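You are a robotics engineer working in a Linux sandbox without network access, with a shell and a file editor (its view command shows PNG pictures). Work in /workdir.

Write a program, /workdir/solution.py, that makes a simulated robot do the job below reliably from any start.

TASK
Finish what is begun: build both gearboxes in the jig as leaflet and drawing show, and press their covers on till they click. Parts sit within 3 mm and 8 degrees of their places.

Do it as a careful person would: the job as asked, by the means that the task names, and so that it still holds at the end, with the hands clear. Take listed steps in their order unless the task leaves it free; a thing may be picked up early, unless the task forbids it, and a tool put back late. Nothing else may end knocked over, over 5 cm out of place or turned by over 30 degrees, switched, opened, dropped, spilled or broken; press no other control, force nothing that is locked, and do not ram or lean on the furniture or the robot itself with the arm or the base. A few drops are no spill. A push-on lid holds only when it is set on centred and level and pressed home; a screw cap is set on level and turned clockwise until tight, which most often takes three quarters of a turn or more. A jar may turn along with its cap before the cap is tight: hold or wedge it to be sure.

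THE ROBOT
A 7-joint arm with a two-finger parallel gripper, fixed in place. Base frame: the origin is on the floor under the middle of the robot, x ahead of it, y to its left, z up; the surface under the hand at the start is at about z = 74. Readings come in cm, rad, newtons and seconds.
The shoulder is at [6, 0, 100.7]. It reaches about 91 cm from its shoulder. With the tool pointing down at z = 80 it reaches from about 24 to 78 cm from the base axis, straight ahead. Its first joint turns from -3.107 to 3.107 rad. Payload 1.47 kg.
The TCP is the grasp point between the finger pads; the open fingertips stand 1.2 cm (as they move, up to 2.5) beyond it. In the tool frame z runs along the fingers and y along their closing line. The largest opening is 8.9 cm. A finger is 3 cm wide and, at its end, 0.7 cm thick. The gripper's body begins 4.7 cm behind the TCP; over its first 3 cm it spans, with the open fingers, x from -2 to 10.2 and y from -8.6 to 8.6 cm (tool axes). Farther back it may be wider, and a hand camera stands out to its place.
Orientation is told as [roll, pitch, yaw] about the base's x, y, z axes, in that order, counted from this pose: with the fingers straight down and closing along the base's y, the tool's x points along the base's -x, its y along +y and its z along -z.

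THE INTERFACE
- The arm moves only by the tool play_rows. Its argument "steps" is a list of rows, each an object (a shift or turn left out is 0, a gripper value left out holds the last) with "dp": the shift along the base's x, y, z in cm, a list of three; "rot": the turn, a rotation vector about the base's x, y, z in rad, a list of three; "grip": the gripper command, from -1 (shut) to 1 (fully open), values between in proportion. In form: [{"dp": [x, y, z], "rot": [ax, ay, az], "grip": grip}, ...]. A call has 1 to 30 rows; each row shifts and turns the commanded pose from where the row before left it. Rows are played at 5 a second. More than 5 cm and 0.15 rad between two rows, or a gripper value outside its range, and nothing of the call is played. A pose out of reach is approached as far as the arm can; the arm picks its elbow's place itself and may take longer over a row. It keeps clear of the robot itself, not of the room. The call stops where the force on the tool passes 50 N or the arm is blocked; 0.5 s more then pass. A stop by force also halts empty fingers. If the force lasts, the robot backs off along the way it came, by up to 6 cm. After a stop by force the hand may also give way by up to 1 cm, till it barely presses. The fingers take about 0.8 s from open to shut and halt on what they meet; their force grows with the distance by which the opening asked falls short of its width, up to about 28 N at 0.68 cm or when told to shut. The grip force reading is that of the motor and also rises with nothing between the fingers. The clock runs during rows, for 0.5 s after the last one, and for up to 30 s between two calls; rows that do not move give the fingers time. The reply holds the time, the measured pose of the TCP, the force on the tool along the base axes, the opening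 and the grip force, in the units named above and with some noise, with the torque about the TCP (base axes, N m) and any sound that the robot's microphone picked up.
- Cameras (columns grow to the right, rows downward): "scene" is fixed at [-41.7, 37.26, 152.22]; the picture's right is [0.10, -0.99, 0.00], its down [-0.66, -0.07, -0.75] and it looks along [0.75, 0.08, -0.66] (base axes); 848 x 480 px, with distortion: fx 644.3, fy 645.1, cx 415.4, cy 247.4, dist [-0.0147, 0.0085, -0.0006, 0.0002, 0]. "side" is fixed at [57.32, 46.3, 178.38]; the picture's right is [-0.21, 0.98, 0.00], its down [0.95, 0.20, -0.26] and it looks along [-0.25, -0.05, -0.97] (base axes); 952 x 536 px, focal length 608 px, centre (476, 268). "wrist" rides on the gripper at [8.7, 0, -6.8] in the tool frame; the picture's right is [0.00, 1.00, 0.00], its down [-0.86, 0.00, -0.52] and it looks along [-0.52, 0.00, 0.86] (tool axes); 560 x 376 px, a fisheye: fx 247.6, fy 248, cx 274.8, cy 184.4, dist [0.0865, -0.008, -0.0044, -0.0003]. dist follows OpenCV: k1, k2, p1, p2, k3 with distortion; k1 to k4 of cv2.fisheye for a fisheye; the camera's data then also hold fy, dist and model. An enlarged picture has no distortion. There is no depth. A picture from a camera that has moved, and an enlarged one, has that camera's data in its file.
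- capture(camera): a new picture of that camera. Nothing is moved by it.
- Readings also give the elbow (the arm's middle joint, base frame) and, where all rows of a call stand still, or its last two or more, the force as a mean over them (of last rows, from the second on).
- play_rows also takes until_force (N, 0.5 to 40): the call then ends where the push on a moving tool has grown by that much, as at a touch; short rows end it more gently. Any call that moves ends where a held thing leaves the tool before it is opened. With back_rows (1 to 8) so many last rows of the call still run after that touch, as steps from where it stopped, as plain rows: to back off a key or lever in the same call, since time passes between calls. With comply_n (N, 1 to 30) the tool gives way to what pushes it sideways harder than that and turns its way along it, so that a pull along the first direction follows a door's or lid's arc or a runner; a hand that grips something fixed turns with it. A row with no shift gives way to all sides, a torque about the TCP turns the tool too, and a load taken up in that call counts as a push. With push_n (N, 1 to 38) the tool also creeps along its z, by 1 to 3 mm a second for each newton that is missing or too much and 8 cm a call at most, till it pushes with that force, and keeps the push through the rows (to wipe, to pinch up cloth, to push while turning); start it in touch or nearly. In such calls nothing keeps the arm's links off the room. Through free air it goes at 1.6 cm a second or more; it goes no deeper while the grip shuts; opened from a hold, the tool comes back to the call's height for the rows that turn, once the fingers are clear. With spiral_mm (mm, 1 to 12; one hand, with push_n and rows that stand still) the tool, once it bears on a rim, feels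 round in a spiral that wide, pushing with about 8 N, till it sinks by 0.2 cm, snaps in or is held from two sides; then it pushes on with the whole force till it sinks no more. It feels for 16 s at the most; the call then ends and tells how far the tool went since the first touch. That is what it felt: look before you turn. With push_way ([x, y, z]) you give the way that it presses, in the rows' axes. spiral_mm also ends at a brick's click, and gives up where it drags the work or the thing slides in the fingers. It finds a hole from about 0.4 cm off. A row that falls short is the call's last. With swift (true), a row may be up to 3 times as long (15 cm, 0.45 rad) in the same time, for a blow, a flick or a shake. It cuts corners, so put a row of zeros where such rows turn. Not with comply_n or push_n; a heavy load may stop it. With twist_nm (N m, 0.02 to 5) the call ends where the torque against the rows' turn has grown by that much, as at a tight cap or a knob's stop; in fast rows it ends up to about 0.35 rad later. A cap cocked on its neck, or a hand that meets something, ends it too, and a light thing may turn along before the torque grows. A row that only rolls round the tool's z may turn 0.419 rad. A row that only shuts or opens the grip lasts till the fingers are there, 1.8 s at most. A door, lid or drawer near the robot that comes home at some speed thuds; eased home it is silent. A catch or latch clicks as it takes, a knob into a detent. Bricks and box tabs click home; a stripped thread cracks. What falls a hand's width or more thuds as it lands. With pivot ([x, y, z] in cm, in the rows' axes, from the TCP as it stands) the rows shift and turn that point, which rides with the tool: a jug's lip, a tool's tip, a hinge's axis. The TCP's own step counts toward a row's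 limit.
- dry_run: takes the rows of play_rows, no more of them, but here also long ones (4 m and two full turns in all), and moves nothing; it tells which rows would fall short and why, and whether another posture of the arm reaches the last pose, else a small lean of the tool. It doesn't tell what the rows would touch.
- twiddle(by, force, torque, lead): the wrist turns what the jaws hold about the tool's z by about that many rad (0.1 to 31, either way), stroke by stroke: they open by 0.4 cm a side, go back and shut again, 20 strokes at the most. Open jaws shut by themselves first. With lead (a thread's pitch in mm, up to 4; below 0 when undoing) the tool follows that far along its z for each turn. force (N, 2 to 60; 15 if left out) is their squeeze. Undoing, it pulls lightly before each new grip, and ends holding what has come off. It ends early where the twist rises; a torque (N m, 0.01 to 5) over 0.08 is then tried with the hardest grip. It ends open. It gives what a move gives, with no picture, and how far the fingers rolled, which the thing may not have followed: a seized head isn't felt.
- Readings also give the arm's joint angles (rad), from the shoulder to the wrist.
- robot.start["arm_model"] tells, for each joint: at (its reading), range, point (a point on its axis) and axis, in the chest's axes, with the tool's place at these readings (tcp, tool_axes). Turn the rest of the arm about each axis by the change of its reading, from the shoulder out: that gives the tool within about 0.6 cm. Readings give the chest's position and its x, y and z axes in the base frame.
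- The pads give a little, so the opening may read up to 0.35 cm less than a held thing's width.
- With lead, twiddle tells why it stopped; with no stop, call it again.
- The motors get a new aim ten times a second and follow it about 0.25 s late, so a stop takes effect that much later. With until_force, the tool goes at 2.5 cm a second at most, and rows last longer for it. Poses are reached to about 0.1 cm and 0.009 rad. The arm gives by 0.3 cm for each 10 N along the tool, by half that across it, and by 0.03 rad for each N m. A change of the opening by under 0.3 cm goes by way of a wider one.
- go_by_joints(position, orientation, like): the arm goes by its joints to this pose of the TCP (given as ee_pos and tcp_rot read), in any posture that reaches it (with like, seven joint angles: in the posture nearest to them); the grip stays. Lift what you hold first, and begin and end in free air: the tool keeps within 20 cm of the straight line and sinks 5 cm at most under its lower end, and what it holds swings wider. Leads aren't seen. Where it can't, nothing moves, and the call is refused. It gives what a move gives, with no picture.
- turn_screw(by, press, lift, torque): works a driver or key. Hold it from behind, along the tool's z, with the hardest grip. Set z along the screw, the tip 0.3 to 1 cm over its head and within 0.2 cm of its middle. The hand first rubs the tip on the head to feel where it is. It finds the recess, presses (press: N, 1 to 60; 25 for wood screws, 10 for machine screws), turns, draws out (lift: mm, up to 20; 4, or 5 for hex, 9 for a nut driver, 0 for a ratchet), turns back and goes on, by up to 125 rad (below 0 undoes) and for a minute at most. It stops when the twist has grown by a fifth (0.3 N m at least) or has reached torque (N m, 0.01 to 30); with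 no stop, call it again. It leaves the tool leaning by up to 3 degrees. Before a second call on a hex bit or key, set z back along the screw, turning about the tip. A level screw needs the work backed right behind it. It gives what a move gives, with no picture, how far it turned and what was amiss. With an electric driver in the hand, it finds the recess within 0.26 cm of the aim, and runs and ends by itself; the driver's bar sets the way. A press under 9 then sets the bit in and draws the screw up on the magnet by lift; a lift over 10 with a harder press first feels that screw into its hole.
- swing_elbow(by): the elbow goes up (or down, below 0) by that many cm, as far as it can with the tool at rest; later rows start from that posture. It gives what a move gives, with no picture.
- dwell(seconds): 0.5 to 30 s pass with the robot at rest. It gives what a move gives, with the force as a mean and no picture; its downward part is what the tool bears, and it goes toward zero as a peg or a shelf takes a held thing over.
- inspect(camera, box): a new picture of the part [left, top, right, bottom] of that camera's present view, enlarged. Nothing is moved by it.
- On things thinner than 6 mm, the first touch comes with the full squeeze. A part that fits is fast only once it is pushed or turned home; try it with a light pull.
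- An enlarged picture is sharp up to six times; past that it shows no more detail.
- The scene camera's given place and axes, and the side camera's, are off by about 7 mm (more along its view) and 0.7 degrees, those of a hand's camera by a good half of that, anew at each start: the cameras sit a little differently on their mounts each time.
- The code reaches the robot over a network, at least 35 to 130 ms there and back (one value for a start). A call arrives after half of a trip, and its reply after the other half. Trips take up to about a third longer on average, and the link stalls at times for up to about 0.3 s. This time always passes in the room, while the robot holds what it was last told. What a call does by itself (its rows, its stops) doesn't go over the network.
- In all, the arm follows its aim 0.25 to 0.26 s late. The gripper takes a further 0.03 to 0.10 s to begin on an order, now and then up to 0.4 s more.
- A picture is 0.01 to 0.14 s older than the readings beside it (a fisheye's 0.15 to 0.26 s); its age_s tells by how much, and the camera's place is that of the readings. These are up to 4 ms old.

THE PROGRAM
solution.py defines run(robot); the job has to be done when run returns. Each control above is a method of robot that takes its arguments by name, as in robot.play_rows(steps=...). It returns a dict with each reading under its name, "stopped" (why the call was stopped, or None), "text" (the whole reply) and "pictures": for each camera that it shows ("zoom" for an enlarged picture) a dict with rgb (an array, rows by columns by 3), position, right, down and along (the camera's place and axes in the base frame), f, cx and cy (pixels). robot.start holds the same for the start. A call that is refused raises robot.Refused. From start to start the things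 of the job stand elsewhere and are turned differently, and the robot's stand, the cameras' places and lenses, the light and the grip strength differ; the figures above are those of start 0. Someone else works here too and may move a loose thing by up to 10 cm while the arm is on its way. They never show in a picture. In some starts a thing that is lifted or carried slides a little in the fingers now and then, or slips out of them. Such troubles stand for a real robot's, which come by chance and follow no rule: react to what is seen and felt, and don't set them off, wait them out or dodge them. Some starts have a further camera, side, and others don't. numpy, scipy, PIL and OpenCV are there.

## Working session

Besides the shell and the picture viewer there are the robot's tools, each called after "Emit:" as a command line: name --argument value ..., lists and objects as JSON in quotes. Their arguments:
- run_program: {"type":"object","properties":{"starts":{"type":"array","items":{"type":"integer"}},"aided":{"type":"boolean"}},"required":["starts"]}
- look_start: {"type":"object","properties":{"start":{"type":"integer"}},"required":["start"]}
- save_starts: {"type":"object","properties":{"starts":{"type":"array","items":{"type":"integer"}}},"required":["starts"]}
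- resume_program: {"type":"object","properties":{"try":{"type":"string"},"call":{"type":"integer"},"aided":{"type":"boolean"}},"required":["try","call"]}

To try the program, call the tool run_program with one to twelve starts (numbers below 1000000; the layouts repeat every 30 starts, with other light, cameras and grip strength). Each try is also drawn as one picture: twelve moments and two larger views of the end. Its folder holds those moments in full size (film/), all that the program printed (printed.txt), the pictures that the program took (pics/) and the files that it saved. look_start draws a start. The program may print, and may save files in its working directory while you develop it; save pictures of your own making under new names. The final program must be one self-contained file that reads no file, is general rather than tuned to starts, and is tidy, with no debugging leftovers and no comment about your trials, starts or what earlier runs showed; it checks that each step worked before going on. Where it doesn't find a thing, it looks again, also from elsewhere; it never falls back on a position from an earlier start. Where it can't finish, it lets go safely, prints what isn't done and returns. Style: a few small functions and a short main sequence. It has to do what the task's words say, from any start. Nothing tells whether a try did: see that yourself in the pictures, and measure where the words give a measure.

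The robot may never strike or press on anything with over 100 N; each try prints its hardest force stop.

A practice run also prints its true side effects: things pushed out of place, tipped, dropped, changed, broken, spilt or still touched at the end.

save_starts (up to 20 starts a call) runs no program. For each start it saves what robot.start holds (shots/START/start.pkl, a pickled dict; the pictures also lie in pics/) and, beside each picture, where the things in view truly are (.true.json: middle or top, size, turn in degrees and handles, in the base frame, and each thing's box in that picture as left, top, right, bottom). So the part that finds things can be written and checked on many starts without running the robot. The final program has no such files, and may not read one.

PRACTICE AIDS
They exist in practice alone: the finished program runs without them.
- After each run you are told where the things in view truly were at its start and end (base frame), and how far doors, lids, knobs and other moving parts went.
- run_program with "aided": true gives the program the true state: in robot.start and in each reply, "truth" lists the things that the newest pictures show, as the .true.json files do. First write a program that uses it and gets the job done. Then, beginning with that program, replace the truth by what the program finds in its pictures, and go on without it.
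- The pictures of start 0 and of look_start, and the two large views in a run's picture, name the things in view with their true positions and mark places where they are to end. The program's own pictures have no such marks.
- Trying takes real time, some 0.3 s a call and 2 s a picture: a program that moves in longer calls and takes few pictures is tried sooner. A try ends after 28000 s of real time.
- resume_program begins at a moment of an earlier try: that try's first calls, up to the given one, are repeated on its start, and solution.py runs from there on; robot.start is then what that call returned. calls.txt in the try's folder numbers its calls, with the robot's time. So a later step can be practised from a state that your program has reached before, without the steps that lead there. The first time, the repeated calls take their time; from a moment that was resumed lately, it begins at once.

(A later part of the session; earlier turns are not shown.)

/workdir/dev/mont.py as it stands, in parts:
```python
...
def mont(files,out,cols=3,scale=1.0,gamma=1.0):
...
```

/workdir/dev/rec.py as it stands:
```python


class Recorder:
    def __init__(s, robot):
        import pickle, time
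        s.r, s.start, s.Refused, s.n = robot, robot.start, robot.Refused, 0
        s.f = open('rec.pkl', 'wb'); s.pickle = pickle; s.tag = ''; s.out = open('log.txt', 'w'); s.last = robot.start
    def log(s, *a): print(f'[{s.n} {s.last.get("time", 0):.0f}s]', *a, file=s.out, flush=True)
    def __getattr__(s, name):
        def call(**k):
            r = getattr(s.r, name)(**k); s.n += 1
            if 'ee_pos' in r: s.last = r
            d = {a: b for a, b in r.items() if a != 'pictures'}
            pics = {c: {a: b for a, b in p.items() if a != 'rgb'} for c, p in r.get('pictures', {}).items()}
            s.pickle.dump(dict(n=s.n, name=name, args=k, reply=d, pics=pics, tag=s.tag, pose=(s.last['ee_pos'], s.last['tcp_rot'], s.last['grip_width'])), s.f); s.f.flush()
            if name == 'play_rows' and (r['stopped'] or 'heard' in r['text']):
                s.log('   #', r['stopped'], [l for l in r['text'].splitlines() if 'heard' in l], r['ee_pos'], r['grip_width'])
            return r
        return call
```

Emit:
run_program --starts '[0,9,12,20,21,22,24,27]' --aided true

```text
start 0: the program ran to its end; ended at 87 s after 45 calls; force stops 0; side effects: none; picture: runs/009_start0/film.png
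truly, at the start (base frame, cm): housing half middle [36.0, 37.2, 75.4], turned -45.0 degrees; can motor middle [13.8, 33.8, 74.8], turned 77.0 degrees; crown wheel middle [18.9, 59.7, 75.6], turned -45.0 degrees; stop pawl middle [22.0, 56.6, 75.5], turned -45.0 degrees; step wheel middle [25.1, 53.5, 75.6], turned -45.0 degrees; cam wheel middle [28.2, 50.4, 75.6], turned -45.0 degrees; slide rack middle [20.3, 36.7, 74.3], turned -49.0 degrees; housing half middle [32.8, 34.1, 75.4], turned -45.0 degrees; can motor middle [39.3, 17.6, 74.8], turned -145.0 degrees; crown wheel middle [15.4, 56.2, 75.6], turned -45.0 degrees; stop pawl middle [18.5, 53.1, 75.5], turned -45.0 degrees; step wheel middle [21.6, 50.0, 75.6], turned -45.0 degrees; cam wheel middle [24.7, 46.9, 75.6], turned -45.0 degrees; slide rack middle [37.4, 44.1, 74.3], turned -121.0 degrees; housing cover middle [26.6, 26.8, 74.5], turned -8.0 degrees; housing cover middle [44.6, 6.4, 74.5], turned -58.0 degrees
truly, at the end (base frame, cm): housing half middle [36.0, 37.2, 75.4], turned -45.0 degrees; can motor middle [13.8, 33.8, 74.8], turned 77.0 degrees; crown wheel middle [18.9, 59.7, 75.6], turned -45.0 degrees; stop pawl middle [22.0, 56.6, 75.5], turned -45.0 degrees; step wheel middle [25.1, 53.5, 75.6], turned -45.0 degrees; cam wheel middle [28.2, 50.4, 75.6], turned -45.0 degrees; slide rack middle [20.3, 36.7, 74.3], turned -49.0 degrees; housing half middle [32.8, 34.1, 75.4], turned -45.0 degrees; can motor middle [39.3, 17.6, 74.8], turned -145.0 degrees; crown wheel middle [15.4, 56.2, 75.6], turned -45.0 degrees; stop pawl middle [18.5, 53.1, 75.5], turned -45.0 degrees; step wheel middle [21.6, 50.0, 75.6], turned -45.0 degrees; cam wheel middle [24.7, 46.9, 75.6], turned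 -45.0 degrees; slide rack middle [37.4, 44.1, 74.3], turned -121.0 degrees; housing cover middle [26.6, 26.8, 74.5], turned -8.0 degrees; housing cover middle [44.6, 6.4, 74.5], turned -58.0 degrees

start 9: the program ran to its end; ended at 56 s after 40 calls; force stops 0; side effects: none; picture: runs/009_start9/film.png
truly, at the start (base frame, cm): housing half middle [43.0, 44.3, 75.4], turned -45.0 degrees; can motor middle [34.9, 64.2, 74.8], turned -59.0 degrees; crown wheel middle [26.0, 66.8, 75.6], turned -45.0 degrees; stop pawl middle [29.1, 63.7, 75.5], turned -45.0 degrees; step wheel middle [32.2, 60.6, 75.6], turned -45.0 degrees; cam wheel middle [35.3, 57.5, 75.6], turned -45.0 degrees; slide rack middle [68.8, 22.0, 74.3], turned 158.0 degrees; housing half middle [39.9, 41.2, 75.4], turned -45.0 degrees; can motor middle [25.8, 42.7, 74.8], turned 114.0 degrees; crown wheel middle [22.4, 63.3, 75.6], turned -45.0 degrees; stop pawl middle [25.5, 60.2, 75.5], turned -45.0 degrees; step wheel middle [28.6, 57.1, 75.6], turned -45.0 degrees; cam wheel middle [31.8, 53.9, 75.6], turned -45.0 degrees; slide rack middle [60.2, 20.8, 74.3], turned 162.0 degrees; housing cover middle [33.4, 34.3, 74.5], turned 158.0 degrees; housing cover middle [49.8, 25.7, 74.5], turned -25.0 degrees
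truly, at the end (base frame, cm): housing half middle [43.0, 44.3, 75.4], turned -45.0 degrees; can motor middle [34.9, 64.2, 74.8], turned -59.0 degrees; crown wheel middle [26.0, 66.8, 75.6], turned -45.0 degrees; stop pawl middle [29.1, 63.7, 75.5], turned -45.0 degrees; step wheel middle [32.2, 60.6, 75.6], turned -45.0 degrees; cam wheel middle [35.3, 57.5, 75.6], turned -45.0 degrees; slide rack middle [68.8, 22.0, 74.3], turned 158.0 degrees; housing half middle [39.9, 41.2, 75.4], turned -45.0 degrees; can motor middle [25.8, 42.7, 74.8], turned 114.0 degrees; crown wheel middle [22.4, 63.3, 75.6], turned -45.0 degrees; stop pawl middle [25.5, 60.2, 75.5], turned -45.0 degrees; step wheel middle [28.6, 57.1, 75.6], turned -45.0 degrees; cam wheel middle [31.8, 53.9, 75.6], turned -45.0 degrees; slide rack middle [60.2, 20.8, 74.3], turned 162.0 degrees; housing cover middle [33.4, 34.3, 74.5], turned 158.0 degrees; housing cover middle [49.8, 25.7, 74.5], turned -25.0 degrees

start 12: the program ran to its end; ended at 70 s after 43 calls; force stops 0; side effects: none; picture: runs/009_start12/film.png
truly, at the start (base frame, cm): housing half middle [50.1, 30.2, 75.4], turned -45.0 degrees; can motor middle [15.3, 48.7, 74.8], turned -70.0 degrees; crown wheel middle [33.0, 52.7, 75.6], turned -45.0 degrees; stop pawl middle [36.1, 49.6, 75.5], turned -45.0 degrees; step wheel middle [39.3, 46.4, 75.6], turned -45.0 degrees; cam wheel middle [42.4, 43.3, 75.6], turned -45.0 degrees; slide rack middle [55.6, 17.2, 74.3], turned 159.0 degrees; housing half middle [47.0, 27.1, 75.4], turned -45.0 degrees; can motor middle [15.4, 37.0, 74.8], turned -4.0 degrees; crown wheel middle [29.5, 49.1, 75.6], turned -45.0 degrees; stop pawl middle [32.6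, 46.0, 75.5], turned -45.0 degrees; step wheel middle [35.7, 42.9, 75.6], turned -45.0 degrees; cam wheel middle [38.8, 39.8, 75.6], turned -45.0 degrees; slide rack middle [50.9, 3.9, 74.3], turned 25.0 degrees; housing cover middle [42.1, 15.0, 74.5], turned 99.0 degrees; housing cover middle [79.0, 5.3, 74.5], turned 29.0 degrees
truly, at the end (base frame, cm): housing half middle [50.1, 30.2, 75.4], turned -45.0 degrees; can motor middle [15.3, 48.7, 74.8], turned -70.0 degrees; crown wheel middle [33.0, 52.7, 75.6], turned -45.0 degrees; stop pawl middle [36.1, 49.6, 75.5], turned -45.0 degrees; step wheel middle [39.3, 46.4, 75.6], turned -45.0 degrees; cam wheel middle [42.4, 43.3, 75.6], turned -45.0 degrees; slide rack middle [55.6, 17.2, 74.3], turned 159.0 degrees; housing half middle [47.0, 27.1, 75.4], turned -45.0 degrees; can motor middle [15.4, 37.0, 74.8], turned -4.0 degrees; crown wheel middle [29.5, 49.1, 75.6], turned -45.0 degrees; stop pawl middle [32.6, 46.0, 75.5], turned -45.0 degrees; step wheel middle [35.7, 42.9, 75.6], turned -45.0 degrees; cam wheel middle [38.8, 39.8, 75.6], turned -45.0 degrees; slide rack middle [50.9, 3.9, 74.3], turned 25.0 degrees; housing cover middle [42.1, 15.0, 74.5], turned 99.0 degrees; housing cover middle [79.0, 5.3, 74.5], turned 29.0 degrees

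start 20: the program ran to its end; ended at 49 s after 43 calls; force stops 0; side effects: none; picture: runs/009_start20/film.png
truly, at the start (base frame, cm): housing half middle [46.8, -19.1, 75.4], turned -90.0 degrees; can motor middle [34.2, -9.0, 74.8], turned 92.0 degrees; crown wheel middle [50.6, 8.9, 75.6], turned -90.0 degrees; stop pawl middle [50.6, 4.5, 75.5], turned -90.0 degrees; step wheel middle [50.6, 0.1, 75.6], turned -90.0 degrees; cam wheel middle [50.6, -4.3, 75.6], turned -90.0 degrees; slide rack middle [33.1, -31.0, 74.3], turned 14.0 degrees; housing half middle [42.4, -19.1, 75.4], turned -90.0 degrees; can motor middle [31.2, 15.7, 74.8], turned 98.0 degrees; crown wheel middle [45.6, 8.9, 75.6], turned -90.0 degrees; stop pawl middle [45.6, 4.5, 75.5], turned -90.0 degrees; step wheel middle [45.6, 0.1, 75.6], turned -90.0 degrees; cam wheel middle [45.6, -4.3, 75.6], turned -90.0 degrees; slide rack middle [53.6, -18.8, 74.3], turned 92.0 degrees; housing cover middle [32.4, -21.3, 74.5], turned 158.0 degrees; housing cover middle [34.6, -39.7, 74.5], turned 76.0 degrees
truly, at the end (base frame, cm): housing half middle [46.8, -19.1, 75.4], turned -90.0 degrees; can motor middle [34.2, -9.0, 74.8], turned 92.0 degrees; crown wheel middle [50.6, 8.9, 75.6], turned -90.0 degrees; stop pawl middle [50.6, 4.5, 75.5], turned -90.0 degrees; step wheel middle [50.6, 0.1, 75.6], turned -90.0 degrees; cam wheel middle [50.6, -4.3, 75.6], turned -90.0 degrees; slide rack middle [33.1, -31.0, 74.3], turned 14.0 degrees; housing half middle [42.4, -19.1, 75.4], turned -90.0 degrees; can motor middle [31.2, 15.7, 74.8], turned 98.0 degrees; crown wheel middle [45.6, 8.9, 75.6], turned -90.0 degrees; stop pawl middle [45.6, 4.5, 75.5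], turned -90.0 degrees; step wheel middle [45.6, 0.1, 75.6], turned -90.0 degrees; cam wheel middle [45.6, -4.3, 75.6], turned -90.0 degrees; slide rack middle [53.6, -18.8, 74.3], turned 92.0 degrees; housing cover middle [32.4, -21.3, 74.5], turned 158.0 degrees; housing cover middle [34.6, -39.7, 74.5], turned 76.0 degrees

start 21: the program ran to its end; ended at 57 s after 41 calls; force stops 0; side effects: none; picture: runs/009_start21/film.png
truly, at the start (base frame, cm): housing half middle [53.6, 40.8, 75.4], turned -45.0 degrees; can motor middle [41.7, 36.4, 74.8], turned 23.0 degrees; crown wheel middle [36.6, 63.3, 75.6], turned -45.0 degrees; stop pawl middle [39.7, 60.2, 75.5], turned -45.0 degrees; step wheel middle [42.8, 57.1, 75.6], turned -45.0 degrees; cam wheel middle [45.9, 53.9, 75.6], turned -45.0 degrees; slide rack middle [54.0, 21.7, 74.3], turned 13.0 degrees; housing half middle [50.5, 37.7, 75.4], turned -45.0 degrees; can motor middle [27.8, 50.3, 74.8], turned 2.0 degrees; crown wheel middle [33.0, 59.7, 75.6], turned -45.0 degrees; stop pawl middle [36.1, 56.6, 75.5], turned -45.0 degrees; step wheel middle [39.3, 53.5, 75.6], turned -45.0 degrees; cam wheel middle [42.4, 50.4, 75.6], turned -45.0 degrees; slide rack middle [44.1, 31.0, 74.3], turned 147.0 degrees; housing cover middle [64.5, 12.3, 74.5], turned -137.0 degrees; housing cover middle [68.3, 32.0, 74.5], turned -101.0 degrees
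truly, at the end (base frame, cm): housing half middle [53.6, 40.8, 75.4], turned -45.0 degrees; can motor middle [41.7, 36.4, 74.8], turned 23.0 degrees; crown wheel middle [36.6, 63.3, 75.6], turned -45.0 degrees; stop pawl middle [39.7, 60.2, 75.5], turned -45.0 degrees; step wheel middle [42.8, 57.1, 75.6], turned -45.0 degrees; cam wheel middle [45.9, 53.9, 75.6], turned -45.0 degrees; slide rack middle [54.0, 21.7, 74.3], turned 13.0 degrees; housing half middle [50.5, 37.7, 75.4], turned -45.0 degrees; can motor middle [27.8, 50.3, 74.8], turned 2.0 degrees; crown wheel middle [33.0, 59.7, 75.6], turned -45.0 degrees; stop pawl middle [36.1, 56.6, 75.5], turned -45.0 degrees; step wheel middle [39.3, 53.5, 75.6], turned -45.0 degrees; cam wheel middle [42.4, 50.4, 75.6], turned -45.0 degrees; slide rack middle [44.1, 31.0, 74.3], turned 147.0 degrees; housing cover middle [64.5, 12.3, 74.5], turned -137.0 degrees; housing cover middle [68.3, 32.0, 74.5], turned -101.0 degrees

start 22: the program ran to its end; ended at 50 s after 36 calls; force stops 0; side effects: none; picture: runs/009_start22/film.png
truly, at the start (base frame, cm): housing half middle [43.0, 44.3, 75.4], turned -45.0 degrees; can motor middle [18.9, 78.0, 74.8], turned -81.0 degrees; crown wheel middle [26.0, 66.8, 75.6], turned -45.0 degrees; stop pawl middle [29.1, 63.7, 75.5], turned -45.0 degrees; step wheel middle [32.2, 60.6, 75.6], turned -45.0 degrees; cam wheel middle [35.3, 57.5, 75.6], turned -45.0 degrees; slide rack middle [44.6, 56.1, 74.3], turned 134.0 degrees; housing half middle [39.9, 41.2, 75.4], turned -45.0 degrees; can motor middle [51.7, 32.2, 74.8], turned 122.0 degrees; crown wheel middle [22.4, 63.3, 75.6], turned -45.0 degrees; stop pawl middle [25.5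, 60.2, 75.5], turned -45.0 degrees; step wheel middle [28.6, 57.1, 75.6], turned -45.0 degrees; cam wheel middle [31.8, 53.9, 75.6], turned -45.0 degrees; slide rack middle [51.1, 48.4, 74.3], turned -111.0 degrees; housing cover middle [69.2, 25.1, 74.5], turned 82.0 degrees; housing cover middle [38.7, 30.3, 74.5], turned 152.0 degrees
truly, at the end (base frame, cm): housing half middle [43.0, 44.3, 75.4], turned -45.0 degrees; can motor middle [18.9, 78.0, 74.8], turned -81.0 degrees; crown wheel middle [26.0, 66.8, 75.6], turned -45.0 degrees; stop pawl middle [29.1, 63.7, 75.5], turned -45.0 degrees; step wheel middle [32.2, 60.6, 75.6], turned -45.0 degrees; cam wheel middle [35.3, 57.5, 75.6], turned -45.0 degrees; slide rack middle [44.6, 56.1, 74.3], turned 134.0 degrees; housing half middle [39.9, 41.2, 75.4], turned -45.0 degrees; can motor middle [51.7, 32.2, 74.8], turned 122.0 degrees; crown wheel middle [22.4, 63.3, 75.6], turned -45.0 degrees; stop pawl middle [25.5, 60.2, 75.5], turned -45.0 degrees; step wheel middle [28.6, 57.1, 75.6], turned -45.0 degrees; cam wheel middle [31.8, 53.9, 75.6], turned -45.0 degrees; slide rack middle [51.1, 48.4, 74.3], turned -111.0 degrees; housing cover middle [69.2, 25.1, 74.5], turned 82.0 degrees; housing cover middle [38.7, 30.3, 74.5], turned 152.0 degrees

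start 24: the program ran to its end; ended at 45 s after 41 calls; force stops 0; side effects: none; picture: runs/009_start24/film.png
truly, at the start (base frame, cm): housing half middle [57.2, 30.2, 75.4], turned -45.0 degrees; can motor middle [43.7, 28.6, 74.8], turned -2.0 degrees; crown wheel middle [40.1, 52.7, 75.6], turned -45.0 degrees; stop pawl middle [43.2, 49.6, 75.5], turned -45.0 degrees; step wheel middle [46.3, 46.4, 75.6], turned -45.0 degrees; cam wheel middle [49.4, 43.3, 75.6], turned -45.0 degrees; slide rack middle [58.0, 1.9, 74.3], turned -81.0 degrees; housing half middle [54.0, 27.0, 75.4], turned -45.0 degrees; can motor middle [56.3, 43.2, 74.8], turned -134.0 degrees; crown wheel middle [36.6, 49.1, 75.6], turned -45.0 degrees; stop pawl middle [39.7, 46.0, 75.5], turned -45.0 degrees; step wheel middle [42.8, 42.9, 75.6], turned -45.0 degrees; cam wheel middle [45.9, 39.8, 75.6], turned -45.0 degrees; slide rack middle [74.6, 7.7, 74.3], turned 118.0 degrees; housing cover middle [60.2, 14.1, 74.5], turned -135.0 degrees; housing cover middle [47.8, 16.8, 74.5], turned -99.0 degrees
truly, at the end (base frame, cm): housing half middle [57.2, 30.2, 75.4], turned -45.0 degrees; can motor middle [43.7, 28.6, 74.8], turned -2.0 degrees; crown wheel middle [40.1, 52.7, 75.6], turned -45.0 degrees; stop pawl middle [43.2, 49.6, 75.5], turned -45.0 degrees; step wheel middle [46.3, 46.4, 75.6], turned -45.0 degrees; cam wheel middle [49.4, 43.3, 75.6], turned -45.0 degrees; slide rack middle [58.0, 1.9, 74.3], turned -81.0 degrees; housing half middle [54.0, 27.0, 75.4], turned -45.0 degrees; can motor middle [56.3, 43.2, 74.8], turned -134.0 degrees; crown wheel middle [36.6, 49.1, 75.6], turned -45.0 degrees; stop pawl middle [39.7,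 46.0, 75.5], turned -45.0 degrees; step wheel middle [42.8, 42.9, 75.6], turned -45.0 degrees; cam wheel middle [45.9, 39.8, 75.6], turned -45.0 degrees; slide rack middle [74.6, 7.7, 74.3], turned 118.0 degrees; housing cover middle [60.2, 14.1, 74.5], turned -135.0 degrees; housing cover middle [47.8, 16.8, 74.5], turned -99.0 degrees

start 27: the program ran to its end; ended at 56 s after 40 calls; force stops 0; side effects: none; picture: runs/009_start27/film.png
truly, at the start (base frame, cm): housing half middle [46.5, 40.8, 75.4], turned -45.0 degrees; can motor middle [32.6, 26.5, 74.8], turned -103.0 degrees; crown wheel middle [29.5, 63.3, 75.6], turned -45.0 degrees; stop pawl middle [32.6, 60.2, 75.5], turned -45.0 degrees; step wheel middle [35.7, 57.1, 75.6], turned -45.0 degrees; cam wheel middle [38.8, 54.0, 75.6], turned -45.0 degrees; slide rack middle [47.5, 48.1, 74.3], turned -173.0 degrees; housing half middle [43.4, 37.7, 75.4], turned -45.0 degrees; can motor middle [60.8, 39.3, 74.8], turned -47.0 degrees; crown wheel middle [26.0, 59.8, 75.6], turned -45.0 degrees; stop pawl middle [29.1, 56.6, 75.5], turned -45.0 degrees; step wheel middle [32.2, 53.5, 75.6], turned -45.0 degrees; cam wheel middle [35.3, 50.4, 75.6], turned -45.0 degrees; slide rack middle [37.6, 30.2, 74.3], turned 84.0 degrees; housing cover middle [57.5, 27.2, 74.5], turned -61.0 degrees; housing cover middle [63.0, 12.4, 74.5], turned -37.0 degrees
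truly, at the end (base frame, cm): housing half middle [46.5, 40.8, 75.4], turned -45.0 degrees; can motor middle [32.6, 26.5, 74.8], turned -103.0 degrees; crown wheel middle [29.5, 63.3, 75.6], turned -45.0 degrees; stop pawl middle [32.6, 60.2, 75.5], turned -45.0 degrees; step wheel middle [35.7, 57.1, 75.6], turned -45.0 degrees; cam wheel middle [38.8, 54.0, 75.6], turned -45.0 degrees; slide rack middle [47.5, 48.1, 74.3], turned -173.0 degrees; housing half middle [43.4, 37.7, 75.4], turned -45.0 degrees; can motor middle [60.8, 39.3, 74.8], turned -47.0 degrees; crown wheel middle [26.0, 59.8, 75.6], turned -45.0 degrees; stop pawl middle [29.1, 56.6, 75.5], turned -45.0 degrees; step wheel middle [32.2, 53.5, 75.6], turned -45.0 degrees; cam wheel middle [35.3, 50.4, 75.6], turned -45.0 degrees; slide rack middle [37.6, 30.2, 74.3], turned 84.0 degrees; housing cover middle [57.5, 27.2, 74.5], turned -61.0 degrees; housing cover middle [63.0, 12.4, 74.5], turned -37.0 degrees
```

```bash
cd /workdir; ls runs; cat runs/*start22/log.txt | cut -c1-200; for f in runs/0*/log.txt; do head -1 $f | grep hand; done; ls runs/*start22/pics | head -12
```

```text
003_start7
004_start3
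005_start3
006_start3
007_start3
008_start3
009_start0
009_start12
009_start20
009_start21
009_start22
009_start24
009_start27
009_start9
[0 0s] 0.018932092258843736 [28.67500458 61.52501831 74.        ] -0.7853981633974486 hand [  5.31745271 -24.23256558  31.99      ]
[3 5s] [ 0.058  0.116  0.12  -0.001 -0.001  0.   ] [1.292, 0.658, -0.136, 1.339, 0.089, 1.152, -1.208] [12.7, 21.02, 120.74]
[5 6s] [ 0.224  0.09   0.09  -0.003 -0.     0.   ] [1.299, 0.719, -0.154, 1.419, 0.117, 1.016, -1.236] [13.01, 22.19, 118.97]
[7 9s] [ 0.083 -0.067 -0.09   0.     0.     0.   ] [1.567, 0.618, -0.435, 1.466, 0.274, 1.119, 0.298] [8.3, 20.72, 121.95]
[9 13s] [ 0.186 -0.082 -0.04   0.001  0.001 -0.003] [1.655, 0.822, -0.661, 1.216, 0.494, 1.258, 1.792] [7.26, 24.48, 117.75]
[11 14s] [ 0.19  -0.016 -0.01   0.001  0.001 -0.002] [1.67, 0.902, -0.656, 1.267, 0.553, 1.15, 1.766] [6.47, 25.67, 115.77]
[14 20s] [ 1.307e+00 -1.337e+00 -7.200e-01  1.000e-03 -1.000e-03 -2.710e-01] [1.527, 1.126, -0.154, 0.342, 0.138, 1.677, -0.611] [7.96, 28.32, 108.52]
[16 22s] [ 1.145 -1.435 -0.64   0.002  0.    -0.273] [1.367, 0.394, -0.154, 1.567, 0.063, 1.183, -0.883] [9.77, 15.39, 125.72]
[18 24s] [ 1.143e+00 -1.653e+00 -7.100e-01  1.000e-03 -1.000e-03 -2.730e-01] [1.119, 0.197, -0.246, 1.845, 0.054, 1.103, -1.232] [11.8, 9.06, 128.49]
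[20 26s] [ 1.250e+00 -1.461e+00 -6.000e-01  1.000e-03 -1.000e-03 -2.730e-01] [0.902, 0.278, -0.435, 1.758, 0.127, 1.133, -1.656] [15.73, 8.3, 127.27]
[22 28s] [ 1.334e+00 -1.504e+00 -7.200e-01  1.000e-03 -1.000e-03 -2.730e-01] [0.651, 0.508, -0.499, 1.459, 0.25, 1.237, -1.962] [22.15, 9.12, 124.56]
[33 42s] can motor [ 1.36e+00 -1.26e+00 -8.00e-01  1.00e-03  3.00e-03 -2.72e-01] [1.307, 0.661, -0.862, 1.792, 0.602, 0.976, 1.48] [15.27, 19.16, 121.7]
[36 50s] housing cover [ 1.43  -1.36  -0.6    0.002  0.002 -0.272] [1.068, 0.15, -0.368, 2.307, 0.089, 0.695, -1.744] [12.0, 7.42, 129.12]
[0 0s] 0.035634317193521614 [22.9 53.5 74. ] -0.7853981633974486 hand [-0.29698485 -8.13172798 28.47      ]
[0 0s] 0.07588214532205562 [34.37500458 45.77500916 74.        ] -0.7853981633974486 hand [-0.650535   -4.64570126 31.73      ]
[0 0s] 0.0576542287592392 [49.15  2.2  74.  ] -1.570796326794897 hand [ 35.97 -29.61  28.36]
[0 0s] 0.03265576291601624 [39.62500458 57.92501831 74.        ] -0.7853981633974486 hand [-10.17525687 -36.18974125  27.33      ]
[0 0s] 0.018932092258843736 [28.67500458 61.52501831 74.        ] -0.7853981633974486 hand [  5.31745271 -24.23256558  31.99      ]
[0 0s] 0.01677133150931509 [44.57500916 45.92500916 74.        ] -0.7853981633974486 hand [ 37.13017708 -35.10079357  25.03      ]
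[0 0s] 0.05021636623629033 [33.14345551 56.84618835 74.        ] -0.7983844692419745 hand [-16.46538245 -22.5246849   30.33      ]
[0 0s] 0.03708268722220498 [28.07499542 60.92500916 74.        ] -0.7853981633974486 hand [ -5.57906279 -31.59353422  24.92      ]
000_scene.json
000_scene.png
000_side.json
000_side.png
000_wrist.json
000_wrist.png
003_zoom.json
003_zoom.png
006_zoom.json
006_zoom.png
008_zoom.json
008_zoom.png
```

```bash
cd /workdir
cat > dev/ld.py <<'E'
import pickle,glob,json,cv2,numpy as np,os
def load(run):
    R=[]
    with open(run+'/rec.pkl','rb') as f:
        while True:
            try: R.append(pickle.load(f))
            except EOFError: break
    files=[x for x in sorted(glob.glob(run+'/pics/*.png'),key=lambda x:int(os.path.basename(x).split('_')[0])) if not os.path.basename(x).startswith('000_')]
    k=0
    for r in R:
        for c,p in r['pics'].items():
            r['file']=files[k]; k+=1; r['pic']=Lazy(p); r['pic'].file=r['file']
    return R
class Lazy(dict):
    def __missing__(s,k):
        if k!='rgb': raise KeyError(k)
        s[k]=cv2.imread(s.file)[...,::-1].copy(); return s[k]
def mod():
    import types
    m=types.ModuleType('m'); src=''.join(open(f).read() for f in sorted(glob.glob('/workdir/src/*.py')))
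    open('/tmp/all.py','w').write(src); exec(compile(src,'/tmp/all.py','exec'),m.__dict__); return m
E
python3 - <<'E'
import sys; sys.path.insert(0,'dev')
from ld import *; from mont import mont
R=load('runs/009_start22')
for r in R[11:13]: print(r['n'],len(r['args']['steps']),r['reply']['stopped'],r['reply']['text'][-420:],'\n')
print([(r['n'],r['file'][-14:]) for r in R if 'file' in r][:8])
ims=[]
for s in (0,9,20,24):
    R=load(f'runs/009_start{s}')
    ims+=[r['file'] for r in R if r['tag']=='over' and 'file' in r][:4]
mont(ims,'v/a.jpg',4,.8)
E
```

```text
12 3 None time: 15.2
ee_pos: [24.57, 57.34, 89.01]
tcp_rot: [-0.002, -0.002, 2.354]
ft_force: [0.9, 0.4, -0.4]
moment: [0.0, 0.0, -0.03]
grip_width: 2.97
grip_force: 0.1
joint angles: [1.819, 0.637, -0.737, 1.552, 0.461, 1.129, 1.768]
elbow: [4.4, 20.98, 122.16]
joints allow a turn about the tool's z of: [1.571, -5.236]
chest position: [-0.01, 0.01, 100.69]
chest axes: [[1.0, 0.0, 0.0], [0.0, 1.0, 0.0], [0.0, 0.0, 1.0]] 

13 24 None [0.0, 0.0, 0.0]
grip_width: 2.97
grip_force: 0.0
joint angles: [1.527, 1.126, -0.154, 0.342, 0.138, 1.677, -0.611]
elbow: [7.96, 28.32, 108.52]
out of reach, approached as far as the arm can: row 22 (row 22: the arm is stretched; short by 1.0 cm and 0.14 rad)
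joints allow a turn about the tool's z of: [3.665, -2.443]
chest position: [-0.01, 0.01, 100.69]
chest axes: [[1.0, 0.0, 0.0], [0.0, 1.0, 0.0], [0.0, 0.0, 1.0]] 

[(3, 's/003_zoom.png'), (5, 's/006_zoom.png'), (7, 's/008_zoom.png'), (9, 's/011_zoom.png'), (11, 's/013_zoom.png'), (14, '/017_wrist.png'), (16, '/019_wrist.png'), (18, '/021_wrist.png')]
```

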